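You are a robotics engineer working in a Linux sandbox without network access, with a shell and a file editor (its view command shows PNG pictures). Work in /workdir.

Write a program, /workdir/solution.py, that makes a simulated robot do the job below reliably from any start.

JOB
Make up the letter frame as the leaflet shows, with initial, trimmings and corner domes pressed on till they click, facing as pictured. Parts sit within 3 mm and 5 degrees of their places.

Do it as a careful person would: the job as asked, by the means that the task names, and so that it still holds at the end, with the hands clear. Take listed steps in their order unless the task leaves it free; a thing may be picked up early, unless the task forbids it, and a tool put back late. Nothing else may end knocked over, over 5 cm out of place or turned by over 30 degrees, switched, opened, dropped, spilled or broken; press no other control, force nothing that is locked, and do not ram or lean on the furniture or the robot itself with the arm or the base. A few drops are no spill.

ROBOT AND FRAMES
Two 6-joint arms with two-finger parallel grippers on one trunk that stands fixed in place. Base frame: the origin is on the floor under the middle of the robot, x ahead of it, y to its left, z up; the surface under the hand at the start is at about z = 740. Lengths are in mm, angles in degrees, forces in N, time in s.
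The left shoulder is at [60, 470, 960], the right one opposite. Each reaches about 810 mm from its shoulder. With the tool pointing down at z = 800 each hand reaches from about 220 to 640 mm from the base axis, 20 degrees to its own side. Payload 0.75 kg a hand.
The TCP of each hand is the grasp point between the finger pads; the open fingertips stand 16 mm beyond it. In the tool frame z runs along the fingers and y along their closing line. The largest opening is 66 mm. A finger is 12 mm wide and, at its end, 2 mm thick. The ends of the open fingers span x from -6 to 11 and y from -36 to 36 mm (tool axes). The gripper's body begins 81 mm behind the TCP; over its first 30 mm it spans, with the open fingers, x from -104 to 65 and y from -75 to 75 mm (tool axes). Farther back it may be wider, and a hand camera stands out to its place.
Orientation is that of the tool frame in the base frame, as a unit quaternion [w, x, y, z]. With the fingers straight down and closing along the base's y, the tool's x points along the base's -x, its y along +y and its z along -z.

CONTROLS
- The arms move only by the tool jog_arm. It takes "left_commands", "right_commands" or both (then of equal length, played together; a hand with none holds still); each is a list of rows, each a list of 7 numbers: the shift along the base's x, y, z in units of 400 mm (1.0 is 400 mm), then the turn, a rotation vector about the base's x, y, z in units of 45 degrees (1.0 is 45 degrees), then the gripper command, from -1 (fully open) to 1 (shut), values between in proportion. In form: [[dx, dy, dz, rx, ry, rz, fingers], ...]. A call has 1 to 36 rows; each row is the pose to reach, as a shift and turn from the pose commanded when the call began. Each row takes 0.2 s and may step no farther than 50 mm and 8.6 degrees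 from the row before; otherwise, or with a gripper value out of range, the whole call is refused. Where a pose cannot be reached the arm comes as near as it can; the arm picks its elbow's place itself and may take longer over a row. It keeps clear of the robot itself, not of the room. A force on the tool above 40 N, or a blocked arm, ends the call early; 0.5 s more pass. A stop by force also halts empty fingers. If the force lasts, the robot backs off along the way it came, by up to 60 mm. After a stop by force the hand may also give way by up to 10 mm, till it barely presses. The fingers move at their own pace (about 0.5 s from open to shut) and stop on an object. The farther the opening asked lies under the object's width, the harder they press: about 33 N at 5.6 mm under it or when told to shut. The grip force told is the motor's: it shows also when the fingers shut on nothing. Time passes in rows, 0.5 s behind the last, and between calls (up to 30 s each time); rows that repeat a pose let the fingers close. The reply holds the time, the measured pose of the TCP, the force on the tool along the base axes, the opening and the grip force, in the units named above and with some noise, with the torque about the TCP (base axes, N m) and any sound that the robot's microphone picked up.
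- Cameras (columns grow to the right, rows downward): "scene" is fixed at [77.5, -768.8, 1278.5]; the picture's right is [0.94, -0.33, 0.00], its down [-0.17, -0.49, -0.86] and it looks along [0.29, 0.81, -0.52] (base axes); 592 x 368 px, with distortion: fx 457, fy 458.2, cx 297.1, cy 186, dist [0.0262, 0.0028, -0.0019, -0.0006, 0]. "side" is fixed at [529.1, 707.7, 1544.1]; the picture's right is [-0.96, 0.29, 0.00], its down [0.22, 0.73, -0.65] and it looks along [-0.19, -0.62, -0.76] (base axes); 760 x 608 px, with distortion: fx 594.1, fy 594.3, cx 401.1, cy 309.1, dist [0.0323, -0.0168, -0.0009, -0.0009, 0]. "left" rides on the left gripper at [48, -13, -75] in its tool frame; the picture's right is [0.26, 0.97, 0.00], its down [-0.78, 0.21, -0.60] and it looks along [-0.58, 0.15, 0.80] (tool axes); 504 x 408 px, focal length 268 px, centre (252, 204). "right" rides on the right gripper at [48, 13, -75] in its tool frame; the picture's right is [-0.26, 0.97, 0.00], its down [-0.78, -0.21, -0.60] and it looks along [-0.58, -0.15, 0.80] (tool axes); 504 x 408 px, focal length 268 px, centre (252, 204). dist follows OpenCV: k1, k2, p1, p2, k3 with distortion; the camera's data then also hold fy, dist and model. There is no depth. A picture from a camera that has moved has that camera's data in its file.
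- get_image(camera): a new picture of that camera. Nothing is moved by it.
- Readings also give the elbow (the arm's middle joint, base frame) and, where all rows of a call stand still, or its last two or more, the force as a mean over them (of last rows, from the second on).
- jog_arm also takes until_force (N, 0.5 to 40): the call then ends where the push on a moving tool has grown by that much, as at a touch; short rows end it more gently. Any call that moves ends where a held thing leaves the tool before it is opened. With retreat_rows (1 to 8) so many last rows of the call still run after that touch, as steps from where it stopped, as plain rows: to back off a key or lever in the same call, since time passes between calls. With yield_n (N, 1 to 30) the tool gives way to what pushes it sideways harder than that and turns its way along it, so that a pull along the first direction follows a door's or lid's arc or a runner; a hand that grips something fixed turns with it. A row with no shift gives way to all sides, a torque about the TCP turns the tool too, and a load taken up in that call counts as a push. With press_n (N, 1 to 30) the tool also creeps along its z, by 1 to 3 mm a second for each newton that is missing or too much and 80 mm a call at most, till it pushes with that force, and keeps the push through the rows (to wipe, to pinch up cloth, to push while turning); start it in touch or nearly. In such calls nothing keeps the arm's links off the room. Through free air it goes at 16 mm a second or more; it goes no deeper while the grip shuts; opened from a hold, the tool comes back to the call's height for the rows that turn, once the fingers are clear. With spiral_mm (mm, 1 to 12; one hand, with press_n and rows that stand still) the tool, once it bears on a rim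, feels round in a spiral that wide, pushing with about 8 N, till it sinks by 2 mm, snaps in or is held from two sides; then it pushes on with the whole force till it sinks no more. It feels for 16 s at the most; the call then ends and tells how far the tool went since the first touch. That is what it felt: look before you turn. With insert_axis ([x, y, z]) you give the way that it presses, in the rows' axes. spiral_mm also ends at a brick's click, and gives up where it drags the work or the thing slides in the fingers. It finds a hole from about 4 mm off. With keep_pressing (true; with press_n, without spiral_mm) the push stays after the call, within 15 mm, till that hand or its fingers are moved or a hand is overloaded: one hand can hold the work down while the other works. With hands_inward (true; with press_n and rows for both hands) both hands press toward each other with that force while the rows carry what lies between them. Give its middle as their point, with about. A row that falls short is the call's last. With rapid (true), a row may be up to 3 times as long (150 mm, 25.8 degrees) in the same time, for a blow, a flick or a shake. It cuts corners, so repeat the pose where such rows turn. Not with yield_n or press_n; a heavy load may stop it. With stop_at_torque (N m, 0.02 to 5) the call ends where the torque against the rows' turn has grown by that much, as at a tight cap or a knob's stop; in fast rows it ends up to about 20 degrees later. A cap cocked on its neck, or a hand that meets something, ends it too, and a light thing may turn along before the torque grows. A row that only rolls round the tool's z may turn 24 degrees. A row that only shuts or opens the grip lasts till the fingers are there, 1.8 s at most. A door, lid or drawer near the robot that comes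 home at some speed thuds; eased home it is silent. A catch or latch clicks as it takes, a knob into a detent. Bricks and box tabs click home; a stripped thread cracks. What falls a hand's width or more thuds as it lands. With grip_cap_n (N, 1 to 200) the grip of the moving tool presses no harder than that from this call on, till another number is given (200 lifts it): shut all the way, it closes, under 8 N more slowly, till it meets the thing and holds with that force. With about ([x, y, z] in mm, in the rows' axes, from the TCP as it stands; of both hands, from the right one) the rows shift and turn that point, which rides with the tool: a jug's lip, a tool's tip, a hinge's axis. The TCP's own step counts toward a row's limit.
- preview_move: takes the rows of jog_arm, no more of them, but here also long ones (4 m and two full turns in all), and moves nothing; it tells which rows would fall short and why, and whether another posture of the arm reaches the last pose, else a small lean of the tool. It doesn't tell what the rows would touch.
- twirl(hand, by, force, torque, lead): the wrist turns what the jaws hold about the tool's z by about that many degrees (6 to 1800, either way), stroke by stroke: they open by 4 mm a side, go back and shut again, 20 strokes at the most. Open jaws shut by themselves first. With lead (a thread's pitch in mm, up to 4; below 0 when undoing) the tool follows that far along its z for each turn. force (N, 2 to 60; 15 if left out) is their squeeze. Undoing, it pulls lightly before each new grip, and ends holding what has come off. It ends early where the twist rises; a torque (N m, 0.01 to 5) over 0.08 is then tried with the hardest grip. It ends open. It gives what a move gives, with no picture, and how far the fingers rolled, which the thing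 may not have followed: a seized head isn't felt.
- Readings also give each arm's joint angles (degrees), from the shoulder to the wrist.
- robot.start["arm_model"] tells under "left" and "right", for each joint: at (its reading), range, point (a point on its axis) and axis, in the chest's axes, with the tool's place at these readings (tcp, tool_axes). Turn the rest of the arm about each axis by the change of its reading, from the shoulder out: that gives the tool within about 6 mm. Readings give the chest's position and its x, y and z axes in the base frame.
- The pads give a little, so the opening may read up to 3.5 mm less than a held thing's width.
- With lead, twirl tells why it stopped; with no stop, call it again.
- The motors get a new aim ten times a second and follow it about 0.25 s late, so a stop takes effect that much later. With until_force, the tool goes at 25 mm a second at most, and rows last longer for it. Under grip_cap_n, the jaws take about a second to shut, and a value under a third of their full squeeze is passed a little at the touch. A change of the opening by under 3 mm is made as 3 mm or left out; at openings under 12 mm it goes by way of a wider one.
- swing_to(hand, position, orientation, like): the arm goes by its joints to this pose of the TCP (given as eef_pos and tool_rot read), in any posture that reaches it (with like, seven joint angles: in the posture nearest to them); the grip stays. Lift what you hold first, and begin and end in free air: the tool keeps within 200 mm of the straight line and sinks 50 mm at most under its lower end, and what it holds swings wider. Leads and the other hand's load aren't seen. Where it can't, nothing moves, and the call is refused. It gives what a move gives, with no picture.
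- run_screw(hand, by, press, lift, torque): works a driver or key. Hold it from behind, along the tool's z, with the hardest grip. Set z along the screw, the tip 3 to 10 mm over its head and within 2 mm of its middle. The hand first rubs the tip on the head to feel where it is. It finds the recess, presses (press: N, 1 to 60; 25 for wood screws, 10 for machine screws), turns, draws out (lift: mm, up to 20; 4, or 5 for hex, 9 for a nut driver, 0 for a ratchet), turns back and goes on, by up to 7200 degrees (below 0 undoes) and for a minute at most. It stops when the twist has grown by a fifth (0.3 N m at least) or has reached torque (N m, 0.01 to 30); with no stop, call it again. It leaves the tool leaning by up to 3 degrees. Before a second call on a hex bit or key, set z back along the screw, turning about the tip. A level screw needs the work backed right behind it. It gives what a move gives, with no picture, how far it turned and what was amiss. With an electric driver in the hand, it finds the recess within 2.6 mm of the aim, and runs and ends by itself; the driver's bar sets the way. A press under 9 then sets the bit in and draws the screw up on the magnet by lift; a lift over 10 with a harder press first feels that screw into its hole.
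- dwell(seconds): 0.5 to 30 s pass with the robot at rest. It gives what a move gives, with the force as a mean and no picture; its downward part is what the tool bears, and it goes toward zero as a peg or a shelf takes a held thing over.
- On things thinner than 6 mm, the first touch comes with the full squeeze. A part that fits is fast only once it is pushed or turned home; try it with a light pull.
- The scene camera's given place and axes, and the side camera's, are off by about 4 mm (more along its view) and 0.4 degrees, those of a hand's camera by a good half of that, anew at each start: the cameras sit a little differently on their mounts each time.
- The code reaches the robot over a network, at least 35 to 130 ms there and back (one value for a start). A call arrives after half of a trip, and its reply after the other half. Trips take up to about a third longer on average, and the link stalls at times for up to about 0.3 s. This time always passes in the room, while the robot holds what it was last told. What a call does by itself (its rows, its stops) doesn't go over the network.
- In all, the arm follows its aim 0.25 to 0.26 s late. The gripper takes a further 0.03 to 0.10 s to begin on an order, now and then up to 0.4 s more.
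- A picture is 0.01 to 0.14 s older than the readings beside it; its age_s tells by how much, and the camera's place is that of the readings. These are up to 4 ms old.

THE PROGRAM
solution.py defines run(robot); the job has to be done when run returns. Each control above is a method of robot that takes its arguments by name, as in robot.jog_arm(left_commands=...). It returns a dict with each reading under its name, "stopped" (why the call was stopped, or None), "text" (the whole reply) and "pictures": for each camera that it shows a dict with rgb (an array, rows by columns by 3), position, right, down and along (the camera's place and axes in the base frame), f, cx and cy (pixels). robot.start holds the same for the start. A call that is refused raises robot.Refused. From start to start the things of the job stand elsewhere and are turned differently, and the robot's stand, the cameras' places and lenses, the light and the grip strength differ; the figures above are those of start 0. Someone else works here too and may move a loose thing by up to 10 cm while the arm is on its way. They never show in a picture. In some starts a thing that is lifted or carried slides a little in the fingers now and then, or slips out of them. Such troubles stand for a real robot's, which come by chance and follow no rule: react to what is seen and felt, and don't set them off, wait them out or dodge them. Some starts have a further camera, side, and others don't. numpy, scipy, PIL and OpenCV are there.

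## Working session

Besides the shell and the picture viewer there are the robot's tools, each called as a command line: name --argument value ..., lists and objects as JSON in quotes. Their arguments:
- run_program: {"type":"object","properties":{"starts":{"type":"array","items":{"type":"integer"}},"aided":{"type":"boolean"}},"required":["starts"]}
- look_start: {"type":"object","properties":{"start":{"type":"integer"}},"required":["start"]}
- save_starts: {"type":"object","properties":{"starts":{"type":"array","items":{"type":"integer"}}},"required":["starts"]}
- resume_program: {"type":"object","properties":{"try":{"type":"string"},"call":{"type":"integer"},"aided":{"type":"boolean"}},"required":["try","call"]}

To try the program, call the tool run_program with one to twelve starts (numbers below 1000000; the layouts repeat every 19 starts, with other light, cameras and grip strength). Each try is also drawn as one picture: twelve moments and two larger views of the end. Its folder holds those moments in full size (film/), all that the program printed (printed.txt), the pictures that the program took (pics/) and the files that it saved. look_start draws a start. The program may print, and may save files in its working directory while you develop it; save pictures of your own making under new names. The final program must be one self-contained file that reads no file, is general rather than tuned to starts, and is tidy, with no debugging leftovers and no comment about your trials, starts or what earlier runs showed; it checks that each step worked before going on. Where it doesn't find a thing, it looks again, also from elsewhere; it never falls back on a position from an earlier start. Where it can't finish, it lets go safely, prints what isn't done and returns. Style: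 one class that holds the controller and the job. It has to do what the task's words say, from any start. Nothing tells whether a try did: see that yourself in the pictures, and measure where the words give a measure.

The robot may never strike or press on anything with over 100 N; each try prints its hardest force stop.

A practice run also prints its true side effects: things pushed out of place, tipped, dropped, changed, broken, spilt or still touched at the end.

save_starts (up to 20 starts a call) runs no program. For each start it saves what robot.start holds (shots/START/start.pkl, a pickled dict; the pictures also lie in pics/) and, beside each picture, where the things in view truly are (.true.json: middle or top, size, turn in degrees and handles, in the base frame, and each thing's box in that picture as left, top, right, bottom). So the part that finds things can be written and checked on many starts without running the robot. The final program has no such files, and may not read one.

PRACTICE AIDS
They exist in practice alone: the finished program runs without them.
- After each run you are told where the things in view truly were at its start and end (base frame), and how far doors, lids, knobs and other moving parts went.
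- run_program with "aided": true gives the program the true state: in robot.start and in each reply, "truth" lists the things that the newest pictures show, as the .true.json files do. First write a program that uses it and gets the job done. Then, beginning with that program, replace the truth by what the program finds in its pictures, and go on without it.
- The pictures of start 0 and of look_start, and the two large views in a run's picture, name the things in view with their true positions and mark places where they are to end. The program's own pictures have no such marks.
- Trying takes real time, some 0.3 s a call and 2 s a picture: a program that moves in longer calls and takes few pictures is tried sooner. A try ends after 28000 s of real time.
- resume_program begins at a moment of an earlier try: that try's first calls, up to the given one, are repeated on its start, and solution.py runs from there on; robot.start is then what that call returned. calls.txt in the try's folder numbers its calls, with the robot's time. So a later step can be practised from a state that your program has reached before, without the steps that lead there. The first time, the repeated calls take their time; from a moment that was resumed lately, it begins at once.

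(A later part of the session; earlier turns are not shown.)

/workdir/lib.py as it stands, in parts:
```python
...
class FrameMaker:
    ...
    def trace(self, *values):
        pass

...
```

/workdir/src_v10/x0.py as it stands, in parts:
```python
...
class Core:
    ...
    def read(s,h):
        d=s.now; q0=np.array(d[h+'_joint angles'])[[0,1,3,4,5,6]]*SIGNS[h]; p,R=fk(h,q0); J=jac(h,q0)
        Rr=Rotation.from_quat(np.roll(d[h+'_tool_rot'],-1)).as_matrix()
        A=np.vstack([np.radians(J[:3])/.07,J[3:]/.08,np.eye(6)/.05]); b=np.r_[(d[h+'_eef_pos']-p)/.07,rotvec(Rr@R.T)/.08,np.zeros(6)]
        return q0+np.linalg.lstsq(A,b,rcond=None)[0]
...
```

```bash
cd /workdir; python3 - <<'EOF'
import glob,re
na=nf=0
for f in sorted(glob.glob('runs/0[23][0-9]*/trace.txt')+glob.glob('runs/04*/trace.txt')):
    L=open(f).read().split('\n'); name=''; plan=''
    for i,l in enumerate(L):
        t=l.split()
        if '=====' in l: name=' '.join(t[2:4])
        if len(t)>2 and t[1]=='plan': plan=' '.join(t[2:6])
        if len(t)>2 and t[1]=='at':
            v=[float(x) for x in re.findall(r'-?\d+\.\d+',l)]; na+=1
            if abs(v[2])>3: print(f[5:17],name,plan,'|',l,'|',L[i+1].strip()[:90],'|',L[i+2][:50])
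        if len(t)>2 and t[1] in('felt','rise','down'):
            nf+=1
            if float(t[2])>5.2: print(f[5:17],name,plan,'|',L[i-1].strip()[:70],'|',l[:40])
print(na,nf)
EOF
```

```text
021_start33/ corner dome right 1.27 tilt 30.00 | 1699 at [2.5 1.1 6.4] | 1705    push -0.4/10 -1.3/14 -1.3/14 -2.4/16 -3.0/14 -2.4/8 side [1.3 -0.1] | 1705 set 0 0 10.41 11
021_start33/ corner dome right 1.27 tilt 30.00 | 1711 at [0.4 -0.4 6.6] | >> 1715 heard: snap | 1716    push -0.2/10 -2.1/12 -2.2/14 -9.4/12 -9.6/
021_start33/ corner dome right 1.27 tilt 30.00 | 1777 at [1.6 2.4 5.0] | 1782    push -0.3/11 -1.3/12 -1.3/12 -1.8/14 -1.7/7 side [0.5 -0.1] | 1782 set 0 0 10.22 12
021_start33/ corner dome right 1.27 tilt 30.00 | 1798 at [-0.3 -0.6 4.9] | 1811    push -0.7/10 -0.7/10 -1.5/12 -2.6/12 -3.4/15 -4.6/14 -5.0/15 -7.5/15 -8.3/16 -8.6/ | 1811 set -1.70 0 2.42 12
021_start35/ card [0.0 right 2.10 tilt 30.00 | 226 at [0.6 1.2 3.8] | 230    push -6.1/3 -8.8/7 -14.6/4 -14.7/2 side [0.8 -0.8] | 230 set 0 0 0.24 0
021_start35/ small rose left 0.87 tilt 25.00 | 1060 at [-0.3 0.3 -5.1] | >> 1061 heard: snap | 1062    push -2.3/7 -2.2/2 side [-0.0 -0.1]
021_start35/ long moulding right 17.03 tilt 30.00 | 1449 at [0.5 -1.5 3.4] | 1456    push -6.0/2 -9.9/5 -11.2/10 -11.1/8 -11.4/14 -21.5/8 -21.6/5 side [0.1 -0.4] | 1456 set 0 0 0.85 9
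021_start38/ small rose left 0.00 tilt 0.00 | 725 at [1.9 1.7 3.1] | 729    push -0.1/11 -0.2/12 -0.4/13 -0.5/4 side [0.4 0.5] | 729 set 0 0 9.74 7
021_start38/ small rose left 0.00 tilt 0.00 | 779 at [1.3 1.1 3.8] | 783    push -0.2/11 -0.3/12 -0.6/12 -0.7/4 side [-0.1 -1.1] | 783 set 0 0 10.16 7
022_start20/ yellow bead right 2.49 tilt 35.00 | 610    push -0.4/7 -0.4/2 side [0.5 0.7] | 610 rise 6.07
022_start22/ card [0.0 left 5.10 tilt 20.00 | 205    push -0.1/8 -0.0/5 side [0.1 0.1] | 205 rise 7.56
022_start22/ card [0.0 left 5.21 tilt 15.00 | 246    push -0.1/8 0.5/2 side [0.6 -1.3] | 246 rise 7.26
022_start22/ card [0.0 left 6.49 tilt 40.00 | 314    push -0.1/14 0.2/3 side [-0.2 -0.0] | 314 rise 9.19
022_start22/ card [0.0 left 8.12 tilt 25.00 | 356    push -0.2/10 0.2/3 side [0.8 0.1] | 356 rise 8.30
022_start22/ card [0.0 left 9.39 tilt 55.00 | 427    push -0.2/14 0.0/10 side [0.4 -0.7] | 427 rise 18.67
022_start22/ card [0.0 left 9.58 tilt 30.00 | 468    push -0.3/11 -0.0/4 side [0.4 -0.4] | 468 rise 8.58
022_start22/ card [0.0 left 11.32 tilt 10.00 | 535    push -2.5/7 -2.6/9 -0.9/2 side [1.1 -1.3] | 535 rise 6.55
022_start22/ initial [0.0 left 1.42 tilt 35.00 | 562    push -0.2/16 0.1/10 side [-0.0 -0.2] | 562 rise 12.23
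022_start22/ yellow bead right 1.10 tilt 30.00 | 668    push -0.9/5 -1.2/6 -0.6/3 side [1.5 1.0] | 668 rise 7.24
022_start24/ initial [0.0 right 2.10 tilt 25.00 | 270 at [-3.7 -1.9 6.2] | 279    push -0.3/11 -1.2/13 -1.4/12 -2.7/14 -3.8/12 -4.7/14 -5.6/15 -5.6/16 -5.7/7 side [1 | 279 set -1.70 0 7.67 0
022_start24/ white bead right 0.15 tilt 10.00 | 743    push -0.1/16 0.1/11 side [0.9 -0.4] | 743 rise 10.38
022_start25/ initial [0.0 left 1.24 tilt 30.00 | 263    push -0.0/17 -0.0/12 side [0.1 -0.3] | 263 rise 12.08
022_start26/ card [0.0 left 1.28 tilt 30.00 | 327    push -0.0/15 -0.0/12 side [-0.0 -0.2] | 327 rise 8.06
022_start26/ card [0.0 left 2.40 tilt 25.00 | 362    push -0.1/21 -0.3/17 side [0.1 -0.1] | 362 rise 11.91
022_start26/ white bead right 1.15 tilt 30.00 | 611    push -0.6/12 -0.5/5 side [1.0 -0.3] | 611 rise 5.41
022_start30/ card [0.0 left 9.20 tilt 40.00 | 210    push -0.3/16 -0.3/13 side [0.2 0.0] | 210 rise 16.06
022_start30/ card [0.0 left 10.51 tilt 55.00 | 248    push -0.3/18 -0.2/11 side [0.8 -0.8] | 248 rise 17.32
022_start30/ card [0.0 left 13.86 tilt 35.00 | 310    push -0.2/19 -0.2/14 side [0.4 -0.4] | 310 rise 15.09
022_start30/ initial [0.0 left 24.43 tilt 45.00 | 746 at [2.9 -1.8 9.2] | 751    push -6.4/2 -4.3/2 -4.6/2 -4.6/1 -1.7/2 side [1.8 -1.1] | 751 set 1.70 0 13.73 0
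022_start30/ initial [0.0 left 24.43 tilt 45.00 | 803 at [5.0 -5.1 17.9] | 809    push -5.3/3 -3.9/2 -3.7/0 -4.8/2 -5.1/0 1.0/2 side [2.3 -2.5] | 809 set 0.50 -1.70 21.87 0
022_start30/ initial [0.0 left 24.43 tilt 45.00 | 817 at [5.4 -3.5 16.8] | 824    push -6.7/0 -2.3/1 -8.0/-1 -6.4/-0 -10.7/-0 -10.7/1 0.6/1 side [2.3 -2.5] | 824 set 3.40 0 15.17 0
022_start31/ card [0.0 right 1.07 tilt 0.00 | 331 at [0.5 -0.0 -3.2] | 334    push -4.2/3 -6.9/4 -8.5/2 side [0.1 -0.8] | 334 set 0 0 0.88 0
022_start31/ initial [0.0 right 0.48 tilt 15.00 | 370    push -0.1/11 -0.0/7 side [0.4 0.6] | 370 rise 6.67
022_start31/ initial [0.0 right 1.66 tilt 35.00 | 494    push -0.2/10 0.0/2 side [0.4 0.6] | 494 rise 5.88
022_start31/ initial [0.0 right 2.46 tilt 25.00 | 533    push -0.5/9 -0.4/4 side [0.4 0.7] | 533 rise 5.91
022_start31/ initial [0.0 right 3.68 tilt 50.00 | 605    push -0.2/12 -0.1/8 side [0.5 0.4] | 605 rise 14.15
022_start31/ white bead right 0.00 tilt 0.00 | 676    push -0.1/15 0.5/8 side [1.1 0.9] | 676 rise 8.47
022_start31/ white bead right 0.00 tilt 0.00 | 715    push 0.0/12 -0.0/10 side [0.2 0.0] | 715 rise 8.42
022_start31/ large rose right 0.43 tilt 15.00 | 1196    push -1.2/7 -1.2/9 -1.1/2 side [1.4 -0.0] | 1196 rise 6.83
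022_start31/ large rose right 0.64 tilt 10.00 | 1236    push -0.1/13 -0.1/9 side [0.2 0.2] | 1236 rise 11.21
022_start32/ card [0.0 right 0.57 tilt 10.00 | 250    push -0.1/17 -0.1/13 side [-0.0 0.3] | 250 rise 12.14
022_start32/ card [0.0 right 2.17 tilt 25.00 | 315    push -0.4/10 -0.1/2 side [0.0 1.8] | 315 rise 6.39
022_start32/ initial [0.0 right 0.60 tilt 15.00 | 452    push -0.0/15 -0.1/8 side [0.0 0.1] | 452 rise 8.44
022_start32/ initial [0.0 right 1.89 tilt 5.00 | 659    push 0.1/15 -0.0/8 side [0.2 0.7] | 659 down 9.25
022_start32/ yellow bead right 0.11 tilt 10.00 | 705    push -0.5/7 -0.9/2 side [0.7 0.4] | 705 rise 5.80
022_start32/ yellow bead right 0.12 tilt 5.00 | 748    push -0.1/12 -0.1/8 side [0.2 -0.0] | 748 rise 12.08
022_start32/ yellow bead right 0.14 tilt 10.00 | 820    push -0.1/12 0.0/8 side [0.2 0.1] | 820 rise 10.40
022_start32/ blue bead right 0.03 tilt 5.00 | 954    push -0.1/8 0.0/3 side [0.7 0.7] | 954 rise 5.99
022_start32/ blue bead right 0.06 tilt 5.00 | 999    push -1.4/8 -1.4/8 -1.2/5 side [0.2 0.3] | 999 rise 6.10
022_start32/ small rose right 0.00 tilt 0.00 | 1114    push -1.0/8 -1.2/10 -1.3/4 side [0.1 0.9] | 1114 rise 5.31
022_start32/ small rose right 0.50 tilt 20.00 | 1203    push -0.6/10 -0.6/6 side [-0.1 0.6] | 1203 rise 7.68
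022_start32/ small rose right 0.96 tilt 15.00 | 1246    push -0.0/15 -0.0/11 side [0.4 0.4] | 1246 rise 10.64
022_start34/ initial [0.0 left 2.21 tilt 35.00 | 255 at [-0.2 0.1 -3.1] | >> 259 heard: snap | 260    push -0.3/7 -3.7/8 -4.0/11 -4.9/13 -4.5/7 s
022_start34/ yellow bead right 2.05 tilt 35.00 | 375 at [-0.2 0.0 -4.0] | 384    push -1.7/4 -1.9/6 -1.9/7 -2.0/10 -2.1/13 -2.1/15 -2.1/16 -2.1/18 -1.9/2 side [0.5  | 384 set 0 0 0.90 1
022_start34/ large rose right 1.87 tilt 35.00 | 545    push -0.4/9 -0.3/5 side [0.6 0.9] | 545 rise 5.26
022_start34/ large rose right 1.87 tilt 35.00 | 677    push -0.7/10 -1.1/10 -0.8/5 side [0.8 1.1] | 677 rise 5.65
022_start37/ card [0.0 left 2.07 tilt 30.00 | 209    push -0.2/19 -0.2/12 side [0.0 -0.4] | 209 rise 14.79
022_start37/ card [0.0 left 2.91 tilt 25.00 | 246    push -0.1/16 0.1/12 side [0.3 -0.3] | 246 rise 13.57
022_start37/ card [0.0 left 3.55 tilt 50.00 | 308    push 0.0/18 0.1/11 side [1.1 -0.6] | 308 rise 16.94
022_start37/ card [0.0 left 5.93 tilt 25.00 | 344    push -0.1/18 -0.1/13 side [0.6 -0.3] | 344 rise 14.07
022_start37/ card [0.0 left 6.84 tilt 60.00 | 410    push -0.1/16 0.0/12 side [0.6 0.1] | 410 rise 17.74
022_start37/ card [0.0 left 6.91 tilt 25.00 | 447    push -0.3/16 -0.1/12 side [0.0 -0.3] | 447 rise 15.17
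023_start49/ initial [0.0 left 18.50 tilt 45.00 | 377 at [1.8 -2.5 4.8] | 384    push -4.6/1 -1.7/1 -2.5/1 -1.2/2 -6.0/2 -1.4/1 3.3/1 side [2.7 -1.6] | 384 set 0.50 -1.70 12.43 0
023_start49/ yellow bead right 3.29 tilt 40.00 | 454 at [-0.5 1.0 -3.6] | >> 457 heard: snap | 458    push -1.3/6 -1.4/7 -2.7/7 -1.6/1 side [0.7 
023_start49/ butterfly [-62.0 left 7.21 tilt 45.00 | 1340 at [0.5 0.4 -7.0] | >> 1342 heard: snap | 1343    push -0.2/6 -1.2/11 -1.4/7 side [0.1 -0.1]
023_start56/ card [0.0 left 0.00 tilt 5.00 | 176    push -0.0/19 -0.1/16 side [0.1 -0.1] | 176 down 10.88
023_start56/ medium rose right 2.08 tilt 35.00 | 1027 at [10.1 0.0 31.9] | 1036    push -2.3/0 -3.1/1 -3.9/1 -3.9/2 -20.1/0 -14.4/1 -23.4/-1 -22.7/0 -14.2/0 side [1. | 1036 set 1.70 0 16.24 6
023_start56/ medium rose right 2.08 tilt 35.00 | 1055 at [-2.1 0.6 4.7] | 1061    push -0.0/-1 -1.6/0 11.4/0 4.1/1 3.8/1 13.2/-0 side [2.8 3.4] | 1061 set -1.70 0 15.45 6
023_start56/ medium rose right 2.08 tilt 35.00 | 1079 at [4.3 3.3 25.7] | 1085    push -17.0/-2 -12.6/-1 -12.0/0 -17.0/-1 -12.6/0 -8.4/1 side [1.1 0.1] | 1085 set 0.50 1.70 20.07 6
023_start56/ medium rose right 2.08 tilt 35.00 | 1103 at [12.1 -1.2 62.8] | 1118    push -6.4/-0 7.0/-1 -9.8/0 -4.4/-1 -11.4/-2 -22.3/-2 -25.0/-1 -27.5/-2 -34.0/-1 -4 | 1118 set 0.50 -1.70 8.55 6
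023_start56/ medium rose right 2.08 tilt 35.00 | 1137 at [17.7 1.8 55.9] | 1156    push -9.6/0 -9.8/3 -19.5/1 -27.1/2 -34.4/1 -37.9/2 -38.5/2 -41.7/1 -44.0/2 -51.4/1 | 1156 set 3.40 0 1.42 6
023_start56/ long moulding left 29.46 tilt 35.00 | 1904 at [-0.4 -0.7 -4.2] | 1905    push 5.1/3 side [2.0 -1.1] | 1905 set 0 0 14.83 11
023_start56/ corner dome left 1.34 tilt 30.00 | 2211 at [0.1 0.0 -3.5] | >> 2218 heard: snap | 2219    push -1.2/4 -2.8/3 -3.0/6 -3.4/12 -3.4/13 
023_start56/ corner dome right 28.13 tilt 55.00 | 2301 at [3.8 -0.6 10.0] | 2308    push -0.8/2 -2.0/2 0.3/2 -7.2/1 -6.0/2 -5.8/2 5.5/2 side [2.9 2.3] | 2308 set 1.70 0 11.14 12
023_start56/ corner dome right 28.13 tilt 55.00 | 2336 at [2.9 2.0 10.4] | 2343    push -5.9/2 -3.9/0 -5.7/-1 -6.1/-0 -7.6/2 -4.1/3 1.9/1 side [2.1 1.9] | 2343 set 0.50 1.70 13.31 12
023_start56/ corner dome right 28.13 tilt 55.00 | 2354 at [9.0 -1.0 40.2] | 2361    push -5.1/1 -6.1/1 -5.9/1 -11.2/1 -8.1/2 -8.1/1 3.1/2 side [2.4 1.8] | 2361 set 0.50 -1.70 39.10 12
023_start56/ corner dome right 28.13 tilt 55.00 | 2380 at [14.3 0.4 60.4] | 2387    push -3.1/-0 -1.6/0 -3.8/-0 -2.4/2 -3.4/1 -2.4/1 8.9/1 side [2.0 3.2] | 2387 set 3.40 0 64.97 12
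023_start56/ corner dome right 28.13 tilt 55.00 | 2405 at [-0.4 2.2 18.6] | 2413    push -3.5/1 0.2/3 -2.8/1 -4.6/2 -4.3/3 -5.1/1 -5.6/1 4.8/2 side [4.7 1.0] | 2413 set -3.40 0 20.05 12
025_start41/ card [0.0 left 0.00 tilt 0.00 | 174    push -0.8/2 -1.0/2 -0.9/0 side [-0.5 0.9] | 174 rise 8.00
025_start41/ card [0.0 left 0.03 tilt 0.00 | 201    push -0.1/2 -0.0/1 side [0.4 -0.8] | 201 rise 7.95
025_start41/ card [0.0 left 1.20 tilt 15.00 | 256    push -0.2/1 0.1/1 side [-0.2 1.6] | 256 rise 13.02
025_start41/ card [0.0 left 1.83 tilt 15.00 | 286    push -0.2/3 -0.2/1 side [0.8 0.4] | 286 rise 14.76
025_start41/ card [0.0 left 2.30 tilt 10.00 | 347    push -0.9/2 -1.9/3 -2.7/2 -3.0/3 -3.1/2 side [-0.5 1.3] | 347 rise 36.29
025_start41/ initial [0.0 left 0.05 tilt 0.00 | 488 at [3.6 -1.9 3.2] | 492    push -0.2/12 -0.3/9 -0.4/13 -0.2/6 side [0.2 -0.1] | 492 set 1.70 0 9.88 0
025_start41/ small rose right 0.53 tilt 15.00 | 843 at [1.1 -0.2 3.2] | >> 848 heard: snap | 849    push -3.4/4 -4.5/5 -5.1/5 -5.4/5 -10.7/7 -1
025_start41/ small rose left 0.00 tilt 0.00 | 972 at [2.5 1.2 4.3] | >> 979 heard: snap | 980    push -0.2/10 -0.4/11 -1.2/13 -5.0/12 -6.4/1
025_start41/ butterfly [-62.0 left 0.00 tilt 0.00 | 1101    push -0.8/1 -0.9/3 -0.9/-0 side [-0.2 0.5] | 1101 rise 5.60
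025_start41/ butterfly [-62.0 left 1.09 tilt 5.00 | 1124    push -0.2/3 1.2/1 side [0.8 -1.6] | 1124 rise 7.64
025_start41/ butterfly [-62.0 left 2.00 tilt 0.00 | 1182    push -0.5/3 -0.8/1 side [0.7 0.7] | 1182 rise 5.69
025_start42/ card [0.0 left 1.02 tilt 25.00 | 183 at [-1.1 0.4 -3.6] | 189    push -2.1/2 -4.7/3 -5.1/5 -5.2/8 -5.4/10 -4.8/1 side [1.0 -1.2] | 189 set 0 0 2.01 0
025_start42/ medium rose right 1.82 tilt 20.00 | 846 at [0.6 0.2 -3.2] | >> 848 heard: snap | 849    push -0.3/5 -5.8/6 -5.6/1 side [-0.5 -0.6]
025_start43/ large rose right 0.71 tilt 20.00 | 1133 at [-0.1 0.2 -4.4] | >> 1136 heard: snap | 1137    push -1.0/4 -1.0/5 -2.0/9 -2.0/5 side [0.9
025_start43/ short moulding left 1.93 tilt 25.00 | 1475 at [-0.4 1.2 -5.2] | 1480    push -2.0/3 -2.3/4 -5.6/3 -6.5/5 -4.7/0 side [1.0 -1.0] | 1480 set 0 0 1.25 11
025_start44/ card [0.0 left 0.06 tilt 5.00 | 164    push -0.9/2 -1.1/2 -0.9/0 side [-0.8 1.4] | 164 rise 11.67
025_start44/ card [0.0 left 1.28 tilt 5.00 | 193    push -0.2/2 -0.2/1 side [-0.3 0.4] | 193 rise 12.75
025_start44/ card [0.0 left 1.80 tilt 10.00 | 245    push -0.2/2 -0.5/1 side [0.3 1.1] | 245 rise 14.01
025_start44/ card [0.0 left 1.81 tilt 25.00 | 273    push -2.0/2 -4.6/2 -7.0/2 -7.1/2 -7.1/0 side [-0.3 2.9] | 273 rise 13.34
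025_start44/ card [0.0 left 3.66 tilt 10.00 | 324    push -0.2/2 -0.7/1 side [-1.4 0.8] | 324 rise 13.55
025_start44/ card [0.0 left 4.61 tilt 15.00 | 348    push -1.1/1 -1.2/2 -1.0/1 side [-0.1 1.2] | 348 rise 14.68
025_start44/ card [0.0 left 5.34 tilt 10.00 | 400    push -0.6/2 -0.3/-0 side [1.0 -0.7] | 400 rise 14.05
025_start44/ small rose left 0.00 tilt 0.00 | 823    push -0.1/2 -0.3/-0 side [-0.5 -0.3] | 823 rise 7.64
025_start44/ small rose left 0.00 tilt 0.00 | 854    push -0.4/2 0.1/1 side [-0.1 -0.6] | 854 rise 9.11
025_start44/ butterfly [-62.0 left 0.00 tilt 0.00 | 1057    push -0.2/2 0.0/-0 side [-0.3 0.6] | 1057 rise 8.83
025_start44/ butterfly [-62.0 left 0.91 tilt 5.00 | 1086    push -0.1/2 1.2/-0 side [0.4 -1.1] | 1086 rise 10.62
025_start44/ corner dome right 2.93 tilt 40.00 | 1868 at [-1.1 -0.4 -5.4] | >> 1873 heard: snap | 1874    push -0.9/4 -0.9/3 -1.2/8 -1.2/10 -2.0/12 
025_start46/ card [0.0 left 1.55 tilt 15.00 | 193 at [0.3 -0.6 -3.3] | 197    push -2.5/2 -5.1/2 -7.4/2 -7.6/0 side [-0.1 -0.2] | 197 set 0 0 0.33 0
025_start46/ long moulding left 6.30 tilt 25.00 | 906 at [-1.1 -1.1 -3.9] | 913    push -0.8/4 -1.4/4 -5.7/4 -8.2/6 -12.7/5 -16.2/5 -15.4/0 side [0.4 -0.7] | 913 set 0 0 -1.05 11
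025_start50/ card [0.0 left 0.37 tilt 15.00 | 227    push -0.1/1 -0.1/0 side [-0.1 -0.5] | 227 down 13.77
025_start53/ short moulding right 1.33 tilt 20.00 | 1345 at [0.8 0.9 3.3] | 1349    push -0.1/10 -0.2/13 -0.2/16 0.0/4 side [0.3 0.5] | 1349 set 0 0 16.08 11
025_start53/ short moulding right 2.49 tilt 40.00 | 1621 at [3.1 1.7 3.2] | 1626    push -1.1/7 -1.1/8 -1.2/10 -1.5/14 -1.2/3 side [0.7 0.5] | 1626 set 1.70 0 14.69 11
025_start53/ corner dome right 3.84 tilt 45.00 | 1981 at [-0.7 0.3 -3.4] | >> 1989 heard: snap | 1990    push -2.5/4 -2.5/6 -2.5/9 -2.6/10 -2.6/14 
025_start58/ white bead right 1.23 tilt 30.00 | 549 at [3.2 0.3 3.1] | 554    push -3.9/8 -4.0/8 -4.3/12 -4.3/14 -4.4/6 side [-0.0 -0.7] | 554 set 1.70 0 5.79 2
025_start58/ long moulding left 3.12 tilt 25.00 | 1408 at [-2.9 1.1 3.9] | 1413    push -5.9/3 -13.1/2 -20.1/3 -23.5/8 -23.1/4 side [-0.3 0.3] | 1413 set -3.40 0 -0.57 11
025_start68/ short moulding right 1.95 tilt 20.00 | 1655 at [1.5 1.7 3.2] | 1662    push -2.2/6 -5.8/7 -8.1/8 -8.6/10 -8.6/13 -8.7/18 -8.5/7 side [-0.5 -1.8] | 1662 set 0 0 7.51 9
025_start68/ short moulding right 6.94 tilt 25.00 | 1781 at [-3.3 -2.3 12.4] | 1785    push -0.2/18 -0.6/20 -1.0/21 -0.7/12 side [1.0 0.7] | 1785 set 0 0 24.35 9
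< truncated lines 116-159 >
....02 10
033_start119 corner dome right 0.53 tilt 20.00 | 1564 at [2.5 0.4 3.8] | >> 1572 heard: snap | 1573    push -5.1/3 -9.8/5 -10.2/10 -10.2/13 -10.3
033_start120 initial [0.0 left 2.73 tilt 35.00 | 279 at [0.3 -1.8 3.6] | >> 284 heard: snap | 285    push -5.5/1 -8.8/5 -9.1/8 -9.0/14 -10.1/14 
033_start120 long moulding left 0.74 tilt 10.00 | 1201 at [0.1 0.6 -5.5] | 1214    push -2.6/2 -3.6/2 -4.5/3 -6.6/2 -7.2/3 -7.5/3 -8.9/4 -10.1/5 -10.7/5 -10.8/5 -11. | 1214 set 0.00 0.00 1.64 11
033_start121 yellow bead right 1.94 tilt 35.00 | 347 at [0.7 0.2 -3.3] | 357    push -0.4/5 -0.4/7 -1.1/10 -1.1/8 -1.1/12 -1.3/14 -4.1/12 -4.1/12 -4.3/20 -3.0/1 si | 357 set 0.43 0.26 -0.60 1
033_start121 long moulding left 3.40 tilt 15.00 | 1163 at [0.6 1.4 -7.5] | 1170    push -2.2/3 -4.0/2 -6.3/3 -6.7/3 -8.9/5 -10.3/4 -7.6/-0 side [-0.1 -0.0] | 1170 set 0.00 0.00 1.17 11
033_start125 large rose left 0.46 tilt 20.00 | 1085 at [2.9 -0.4 4.5] | >> 1088 heard: snap | 1089    push -6.3/8 -10.3/4 -11.3/8 -11.7/2 side [
033_start125 leaf sprig left 53.76 tilt 40.00 | 1344    push -5.3/1 -0.1/2 9.8/1 side [2.0 -2.0] | 1345 felt 34.62 0.72 [2.0 0.4]
033_start125 leaf sprig left 53.76 tilt 40.00 | 1350 at [4.4 5.1 25.8] | 1357    push -5.2/0 -2.0/0 -2.0/1 -3.2/0 -4.2/0 -4.1/2 2.6/0 side [2.5 -2.2] | 1357 set 0.00 0.00 28.63 10
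033_start125 leaf sprig left 53.76 tilt 40.00 | 1363 at [3.5 3.9 19.9] | 1369    push -4.8/-1 -3.3/1 1.3/2 -4.9/1 -5.0/1 2.6/1 side [3.0 -2.6] | 1369 set 0.00 0.00 21.82 10
033_start125 leaf sprig left 53.76 tilt 40.00 | 1376 at [2.4 4.0 17.0] | 1382    push -5.7/0 -3.5/1 -3.3/0 -6.6/1 -5.2/1 3.5/1 side [2.3 -2.7] | 1382 set 0.00 0.00 18.81 10
033_start125 leaf sprig left 53.76 tilt 40.00 | 1390 at [1.9 2.3 14.8] | 1396    push -2.5/2 -2.5/2 -2.4/1 -5.8/0 -6.0/0 -0.5/1 side [0.4 -1.5] | 1396 set 0.00 0.00 15.87 10
033_start125 leaf sprig left 53.76 tilt 40.00 | 1406 at [2.6 1.4 13.9] | 1413    push -1.1/0 -1.7/1 -1.8/1 -3.2/2 -3.3/0 -3.2/1 0.5/2 side [2.3 -1.0] | 1413 set 0.00 0.00 17.65 10
033_start125 leaf sprig left 53.76 tilt 40.00 | 1425 at [3.0 3.3 13.1] | 1432    push -2.6/-0 1.6/1 -3.5/1 0.4/2 -3.4/0 -2.0/0 4.9/2 side [1.2 -1.5] | 1432 set 0.00 0.00 18.12 10
033_start125 leaf sprig left 53.76 tilt 40.00 | 1442 at [3.7 2.8 18.8] | 1448    push -5.3/1 -1.4/1 -3.8/2 -3.8/2 -3.8/1 2.2/2 side [2.4 -2.1] | 1448 set 0.00 0.00 21.93 10
033_start125 leaf sprig left 53.76 tilt 40.00 | 1457 at [2.2 2.1 14.1] | 1464    push -0.8/1 -1.8/1 -0.7/2 -6.3/1 -5.4/2 -6.0/1 -0.7/1 side [1.2 -0.8] | 1464 set 0.00 0.00 15.16 10
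033_start125 leaf sprig left 53.76 tilt 40.00 | 1480 at [2.5 3.6 18.6] | 1487    push -1.0/0 -1.0/0 -5.3/0 -1.8/1 -2.4/0 -2.6/1 4.0/2 side [2.7 -2.4] | 1487 set 0.00 0.00 22.98 10
033_start125 short moulding right 2.48 tilt 35.00 | 1849 at [-0.3 -0.2 -4.3] | 1856    push -1.2/5 -3.5/3 -5.5/4 -6.4/2 -7.2/2 -8.4/3 -9.2/0 side [1.3 0.6] | 1856 set 0.00 0.00 0.32 11
033_start129 butterfly [-62.0 left 2.69 tilt 30.00 | 900    push -0.1/7 12.5/8 side [2.8 -2.6] | 901 felt 17.21 0.67 [1.2 0.6]
033_start129 butterfly [-62.0 left 2.69 tilt 30.00 | 1005 at [3.5 4.7 10.9] | 1011    push -11.4/-2 -13.7/12 -13.7/11 -13.5/13 -13.6/16 -10.8/3 side [2.3 -0.2] | 1011 set 0.99 1.51 4.23 9
033_start73/ corner dome right 1.44 tilt 30.00 | 1532 at [-0.1 -0.0 -4.0] | >> 1538 heard: snap | 1539    push -2.4/6 -2.5/6 -2.5/9 -2.6/11 -2.7/14 
033_start87/ small rose left 1.23 tilt 30.00 | 827 at [-1.0 0.1 -5.3] | >> 830 heard: snap | 831    push -1.4/7 -1.4/8 -2.0/10 -1.8/1 side [0.6
033_start87/ long moulding left 47.35 tilt 35.00 | 1196 at [1.0 -0.1 3.2] | 1199    push -7.1/3 -8.9/6 -8.8/7 side [0.8 0.2] | 1199 set 0.00 0.00 13.23 11
033_start87/ corner dome right 3.95 tilt 45.00 | 1603 at [-1.0 -0.3 -6.4] | >> 1607 heard: snap | 1608    push -0.1/6 -0.4/11 -0.5/12 -1.4/12 -1.3/1
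035_start190 short moulding left 4.62 tilt 25.00 | 1225 at [0.4 -0.9 -3.7] | 1230    push -3.5/2 -6.6/3 -6.7/4 -8.4/10 -7.8/1 side [0.9 -0.9] | 1230 set 0.00 0.00 0.89 11
035_start190 corner dome right 0.48 tilt 20.00 | 1361 at [0.0 -0.3 -4.8] | 1372    push -0.8/3 -1.2/3 -1.8/7 -1.8/9 -1.9/11 -2.1/14 -2.1/14 -2.2/17 -3.7/18 -4.4/19 - | 1372 set 0.00 0.00 -2.19 12
035_start191 initial [0.0 left 4.65 tilt 0.00 | 282    push -0.2/32 -0.3/29 side [0.2 -0.5] | 282 down 21.27
035_start191 initial [0.0 left 0.05 tilt 5.00 | 333    push -0.0/28 -0.1/23 side [-0.0 -0.1] | 333 down 18.79
035_start191 initial [0.0 left 3.07 tilt 5.00 | 408    push -0.2/30 -0.1/24 side [0.3 -0.7] | 408 rise 17.65
035_start192 yellow bead right 3.25 tilt 40.00 | 755 at [1.3 0.5 3.3] | 768    push 0.4/-2 -0.4/-2 -3.0/-1 -5.1/6 -9.2/3 -10.0/10 -10.1/11 -10.1/12 -10.2/12 -10.4 | 768 set 1.41 -0.06 -0.43 1
035_start194 yellow bead right 3.22 tilt 40.00 | 271 at [0.7 0.6 3.5] | >> 279 heard: snap | 280    push -3.9/4 -4.2/5 -8.6/4 -9.8/8 -9.9/9 -10
035_start194 butterfly [-62.0 left 1.42 tilt 25.00 | 1016 at [-0.5 -1.1 -4.0] | >> 1020 heard: snap | 1021    push -2.0/5 -2.1/6 -2.2/7 -3.2/10 -2.5/-1 
035_start194 short moulding right 2.09 tilt 35.00 | 1361 at [-1.8 -1.3 -4.6] | 1365    push -3.2/2 -6.1/2 -7.4/4 -6.5/1 side [0.8 0.5] | 1365 set 0.00 0.00 1.01 11
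035_start199 yellow bead right 1.91 tilt 35.00 | 290 at [-0.5 0.2 -4.5] | >> 296 heard: snap | 297    push -1.4/4 -1.5/5 -1.7/8 -1.9/12 -1.8/13 -
035_start201 initial [0.0 right 8.62 tilt 45.00 | 281 at [1.8 -0.1 3.7] | 287 swayed 2 2.99 | 290 swayed -2 2.07
035_start202 butterfly [-62.0 right 2.91 tilt 30.00 | 927 at [-0.6 0.3 -4.3] | >> 930 heard: snap | 931    push -2.0/7 -1.9/7 -3.1/10 -3.1/1 side [0.2
035_start203 initial [0.0 right 0.59 tilt 15.00 | 405    push -0.3/24 -0.3/20 side [-0.5 1.2] | 405 down 14.77
035_start203 initial [0.0 right 0.77 tilt 10.00 | 427    push -0.1/29 -0.0/23 side [0.2 0.9] | 427 rise 18.00
035_start203 initial [0.0 right 0.12 tilt 45.00 | 516    push -0.1/25 -0.3/21 side [-0.3 -0.1] | 516 down 18.88
035_start203 initial [0.0 right 0.21 tilt 45.00 | 752    push -0.1/36 -0.1/31 side [0.1 0.4] | 752 down 26.69
035_start208 short moulding left 0.48 tilt 10.00 | 1419 at [0.6 -0.5 -3.1] | 1427    push -0.8/2 -1.8/3 -3.3/3 -5.0/6 -5.1/4 -8.0/4 -9.8/6 -8.8/2 side [1.0 -0.3] | 1427 set 0.00 0.00 0.10 11
036_start191 short moulding left 0.00 tilt 0.00 | 1242 at [-1.2 0.8 -3.3] | 1249    push -1.1/1 -2.7/2 -4.6/2 -6.1/3 -7.7/2 -9.0/4 -9.1/1 side [0.2 0.3] | 1249 set 0.00 0.00 0.69 False
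036_start208 long moulding left 29.31 tilt 35.00 | 1459    push 0.4/-2 10.2/-3 side [4.3 -1.3] | 1460 felt 8.07
036_start290 initial [0.0 right 2.05 tilt 20.00 | 246 at [-1.1 -0.6 4.1] | 254    push 0.3/-3 -2.0/-2 -3.6/6 -5.2/8 -8.4/8 -8.6/11 -8.7/12 -8.5/2 side [-0.0 -0.7] | 254 set 0.00 0.00 2.35 False
036_start290 large rose right 0.44 tilt 15.00 | 527 at [0.0 -0.2 -5.6] | >> 529 heard: snap | 530    push -0.2/3 -1.6/6 -1.6/-0 side [0.1 -0.1]
036_start292 long moulding left 3.52 tilt 20.00 | 1173 at [-1.4 -1.3 -4.9] | 1180    push -2.1/2 -4.3/3 -6.5/2 -8.8/4 -10.9/2 -13.6/3 -12.7/1 side [-0.1 -0.4] | 1180 set 0.00 0.00 0.46 False
036_start294 medium rose right 1.14 tilt 15.00 | 741 at [-0.6 -0.0 -5.8] | >> 743 heard: snap | 744    push -0.1/5 -1.0/9 -0.9/2 side [-0.2 0.1]
036_start294 leaf sprig left 0.28 tilt 15.00 | 1160 at [0.5 0.6 3.1] | >> 1165 heard: snap | 1166    push -4.1/3 -4.7/7 -9.3/6 -9.6/11 -10.7/16
036_start294 long moulding left 0.00 tilt 0.00 | 1262 at [1.2 0.6 -3.8] | 1268    push -3.0/2 -7.5/3 -10.1/4 -13.0/4 -15.4/5 -15.7/2 side [-0.2 -0.4] | 1268 set 0.00 0.00 -0.12 False
036_start296 leaf sprig left 63.37 tilt 35.00 | 1434    push -7.1/1 -9.6/-2 -10.7/-3 -8.3/-3 8.3/-2 side [2.0 -3.5] | 1435 felt 84.19 0.66 [1.8 0.8]
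036_start296 leaf sprig left 63.37 tilt 35.00 | 1445 at [9.8 8.2 86.5] | 1458    push -6.3/1 -1.3/-3 -4.7/0 16.9/1 -12.8/2 -26.4/-1 -38.1/-3 -50.5/-3 -63.6/-3 -76. | 1458 set 0.00 0.00 10.01 False
036_start296 leaf sprig left 63.37 tilt 35.00 | 1467 at [8.5 8.8 85.2] | 1474    push -1.1/1 -17.3/-2 -14.1/-3 -15.1/-2 -15.7/-2 -7.2/1 21.0/-2 side [4.7 -5.1] | 1474 set 0.00 0.00 85.06 False
036_start296 leaf sprig left 63.37 tilt 35.00 | 1484 at [6.1 6.4 70.6] | 1491    push -1.3/0 -1.2/1 -3.6/0 -3.4/1 -4.1/1 -4.3/1 5.3/-2 side [2.3 -3.0] | 1491 set 0.00 0.00 73.27 False
036_start296 leaf sprig left 63.37 tilt 35.00 | 1504 at [7.7 7.8 84.2] | 1512    push -9.2/2 -13.9/-2 -16.8/-2 -20.2/-2 -19.7/-2 -17.9/-2 -18.3/0 -7.1/-3 side [1.8 | 1512 set 0.00 0.00 72.86 False
036_start296 leaf sprig left 63.37 tilt 35.00 | 1521 at [9.4 7.2 87.2] | 1539    push -22.3/0 -28.3/-2 -35.1/-3 -42.2/-3 -49.1/-3 -56.9/-4 -63.8/-2 -70.9/-4 -77.6/ | 1539 set 0.00 0.00 3.06 False
036_start301 initial [0.0 right 3.51 tilt 45.00 | 277 at [-1.1 0.3 -3.7] | 282    push -0.8/6 -0.7/6 -0.8/7 -1.1/11 0.1/2 side [0.7 -0.1] | 282 set 0.00 0.00 2.15 False
037_start288 corner dome right 2.57 tilt 20.00 | 47    push -0.1/9 -0.1/11 side [0.1 0.2] | 48 felt 6.28 0.30 [2.5 -2.5]
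037_start288 corner dome right 3.07 tilt 15.00 | 224    push -0.1/8 -0.1/5 side [-0.1 0.1] | 225 felt 6.63 0.27 [-3.8 1.4]
037_start288 corner dome right 2.48 tilt 20.00 | 390    push -0.1/12 0.0/7 side [0.3 0.5] | 391 felt 6.18 0.26 [-3.2 1.3]
037_start288 corner dome right 2.49 tilt 20.00 | 568    push -0.3/8 -0.3/5 side [0.4 0.7] | 569 felt 6.59 0.30 [4.6 1.4]
037_start288 corner dome right 2.96 tilt 20.00 | 737    push -0.2/15 -0.1/8 side [0.8 0.8] | 738 felt 6.64 0.29 [-4.3 1.3]
037_start288 corner dome right 3.02 tilt 20.00 | 926    push -0.1/14 -0.1/11 side [-0.3 -0.2] | 927 felt 6.95 0.26 [-4.0 1.4]
037_start288 corner dome right 2.48 tilt 20.00 | 1094    push -0.1/10 -0.0/5 side [0.1 0.3] | 1095 felt 6.96 0.27 [-4.0 1.2]
037_start288 corner dome right 2.48 tilt 20.00 | 1264    push -0.0/9 0.4/3 side [1.0 1.3] | 1265 felt 6.63 0.24 [3.3 1.1]
037_start288 corner dome right 2.48 tilt 20.00 | 1442    push -0.1/9 -0.0/4 side [0.3 0.6] | 1443 felt 6.96 0.29 [3.4 -2.4]
037_start288 corner dome right 2.48 tilt 20.00 | 1617    push 0.0/9 0.1/5 side [-0.0 0.1] | 1618 felt 6.34 0.35 [-3.1 1.0]
040_start288 corner dome right 31.28 tilt 145.00 | 52    push 0.0/12 0.5/8 side [1.6 0.6] | 52 down 5.26
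040_start288 corner dome right 2.48 tilt 20.00 | 102    push -0.1/12 0.1/5 side [0.1 0.3] | 103 felt 6.80 0.28 [1.9 -2.5]
040_start288 corner dome right 2.48 tilt 20.00 | 387    push -0.1/11 0.2/6 side [0.6 1.0] | 388 felt 6.49 0.31 [3.4 -2.9]
040_start288 corner dome right 2.49 tilt 20.00 | 574    push -0.1/11 -0.0/6 side [0.0 0.1] | 575 felt 7.05 0.26 [0.3 0.4]
040_start288 corner dome right 2.49 tilt 20.00 | 582 at [2.5 -0.7 6.3] | 586    push -0.4/13 -0.4/16 -0.5/18 -0.3/10 side [0.3 0.1] | 586 set 0.00 0.00 12.84 False
040_start288 corner dome right 2.49 tilt 20.00 | 595 at [1.9 -0.6 6.5] | 599    push -0.3/13 -0.3/15 -0.4/15 -0.2/5 side [0.2 0.4] | 599 set 0.00 0.00 13.08 False
040_start288 corner dome right 3.00 tilt 20.00 | 658    push -0.1/9 0.1/4 side [0.4 0.4] | 659 felt 6.78 0.34 [-4.1 1.3]
040_start288 corner dome right 3.00 tilt 20.00 | 734 at [2.0 -1.4 3.7] | 739    push -3.9/10 -3.9/10 -4.3/15 -4.4/12 -4.1/3 side [0.3 -0.1] | 739 set -0.17 -2.23 6.30 False
040_start288 corner dome right 3.10 tilt 20.00 | 851    push -0.2/11 0.0/7 side [0.2 0.1] | 852 felt 7.23 0.38 [-2.6 1.4]
040_start288 corner dome right 3.10 tilt 20.00 | 861 at [-2.7 1.6 6.9] | 867    push -0.3/13 -1.0/17 -1.0/16 -2.1/18 -2.2/19 -1.8/6 side [0.4 0.9] | 867 set 0.00 0.00 11.74 False
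040_start288 corner dome right 3.10 tilt 20.00 | 879 at [-2.6 2.0 7.3] | 883    push -0.0/13 -0.1/15 -0.1/16 -0.0/8 side [0.3 0.4] | 883 set 0.00 0.00 14.16 False
040_start288 corner dome right 3.10 tilt 20.00 | 893 at [-2.4 1.6 6.5] | 897    push -0.1/14 -0.1/16 -0.1/16 0.0/10 side [0.7 1.0] | 897 set 0.00 0.00 13.42 False
040_start288 corner dome right 3.10 tilt 20.00 | 905 at [-1.9 1.0 7.3] | 909    push -0.2/13 -0.2/16 -0.5/16 -0.4/7 side [0.2 0.5] | 909 set 0.00 0.00 13.80 False
040_start288 corner dome right 3.10 tilt 20.00 | 919 at [-1.5 2.1 6.8] | 923    push 0.0/13 -0.1/16 -0.7/19 -0.5/13 side [0.4 0.8] | 923 set 0.47 0.16 13.13 False
040_start288 corner dome right 3.10 tilt 20.00 | 935 at [-2.7 1.6 6.5] | 939    push 0.0/14 -0.1/16 -0.1/17 0.1/8 side [-0.1 0.3] | 939 set 0.16 -0.47 13.43 False
040_start288 corner dome right 3.10 tilt 20.00 | 950 at [-2.6 0.2 5.6] | 954    push -0.1/11 -0.3/14 -0.6/16 -0.4/6 side [0.1 0.4] | 954 set 0.16 -0.47 12.04 False
040_start288 corner dome right 3.10 tilt 20.00 | 965 at [-2.1 1.4 6.6] | 969    push 0.0/13 -0.1/14 -0.2/16 -0.1/7 side [-0.6 -0.2] | 969 set 0.47 0.16 13.41 False
040_start288 corner dome right 3.10 tilt 20.00 | 980 at [-0.8 0.7 6.6] | 984    push -0.1/11 -0.1/14 -0.4/15 -0.3/8 side [-0.0 0.9] | 984 set 0.64 -0.31 13.26 False
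040_start288 corner dome right 2.87 tilt 20.00 | 1042    push 0.0/10 0.1/4 side [0.0 0.1] | 1043 felt 7.44 0.29 [-0.9 0.4]
040_start288 corner dome right 2.87 tilt 20.00 | 1051 at [2.5 -0.3 6.5] | 1055    push -0.1/11 -0.2/16 -0.5/18 -0.2/6 side [0.3 0.2] | 1055 set 0.00 0.00 12.97 False
040_start288 corner dome right 2.87 tilt 20.00 | 1064 at [2.9 0.5 6.6] | 1068    push -0.1/8 -0.2/11 -0.5/14 -0.6/7 side [0.6 0.2] | 1068 set 0.00 0.00 13.12 False
040_start288 corner dome right 3.11 tilt 20.00 | 1136    push -0.0/10 0.1/5 side [0.2 0.1] | 1137 felt 7.18 0.33 [-0.6 3.8]
040_start288 corner dome right 3.11 tilt 20.00 | 1147 at [-1.9 1.2 6.5] | 1151    push -0.1/13 -0.3/14 -0.6/17 -0.4/7 side [0.1 0.5] | 1151 set 0.00 0.00 12.92 False
040_start288 corner dome right 3.11 tilt 20.00 | 1161 at [-1.6 1.7 7.0] | 1165    push -0.2/13 -0.3/16 -0.5/18 -0.3/7 side [-0.1 0.5] | 1165 set 0.47 0.17 13.54 False
040_start288 corner dome right 3.11 tilt 20.00 | 1173 at [-2.0 1.1 7.0] | 1178    push -0.0/16 -0.1/16 -0.9/18 -0.9/19 -0.6/5 side [0.1 0.4] | 1178 set 0.64 -0.31 13.07 False
040_start288 corner dome right 3.11 tilt 20.00 | 1187 at [-1.6 1.1 6.9] | 1191    push -0.1/12 -0.2/16 -0.2/16 -0.1/5 side [-0.2 0.2] | 1191 set 0.64 -0.30 13.64 False
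040_start288 corner dome right 3.11 tilt 20.00 | 1197 at [-1.8 1.4 6.7] | 1201    push -0.1/12 -0.2/15 -0.2/15 -0.1/9 side [0.2 0.4] | 1201 set 0.64 -0.31 13.44 False
040_start288 corner dome right 3.11 tilt 20.00 | 1211 at [-1.5 1.3 6.8] | 1215    push -0.1/12 -0.3/15 -0.3/16 -0.2/11 side [-0.1 0.3] | 1215 set 0.64 -0.31 13.49 False
040_start288 corner dome right 3.11 tilt 20.00 | 1222 at [-2.7 2.2 7.4] | 1226    push -0.0/13 -0.2/14 -0.4/18 -0.3/8 side [-0.0 0.2] | 1226 set 0.64 -0.31 14.01 False
040_start288 corner dome right 3.11 tilt 20.00 | 1232 at [-1.9 1.3 7.8] | 1236    push -0.1/13 -0.2/15 -0.4/18 -0.2/8 side [0.1 0.5] | 1236 set 0.64 -0.31 14.42 False
040_start288 corner dome right 3.11 tilt 20.00 | 1242 at [-2.2 1.2 7.4] | 1246    push -0.1/12 -0.4/14 -0.6/17 -0.6/11 side [0.1 0.6] | 1246 set 0.64 -0.30 13.76 False
1812 3181
```

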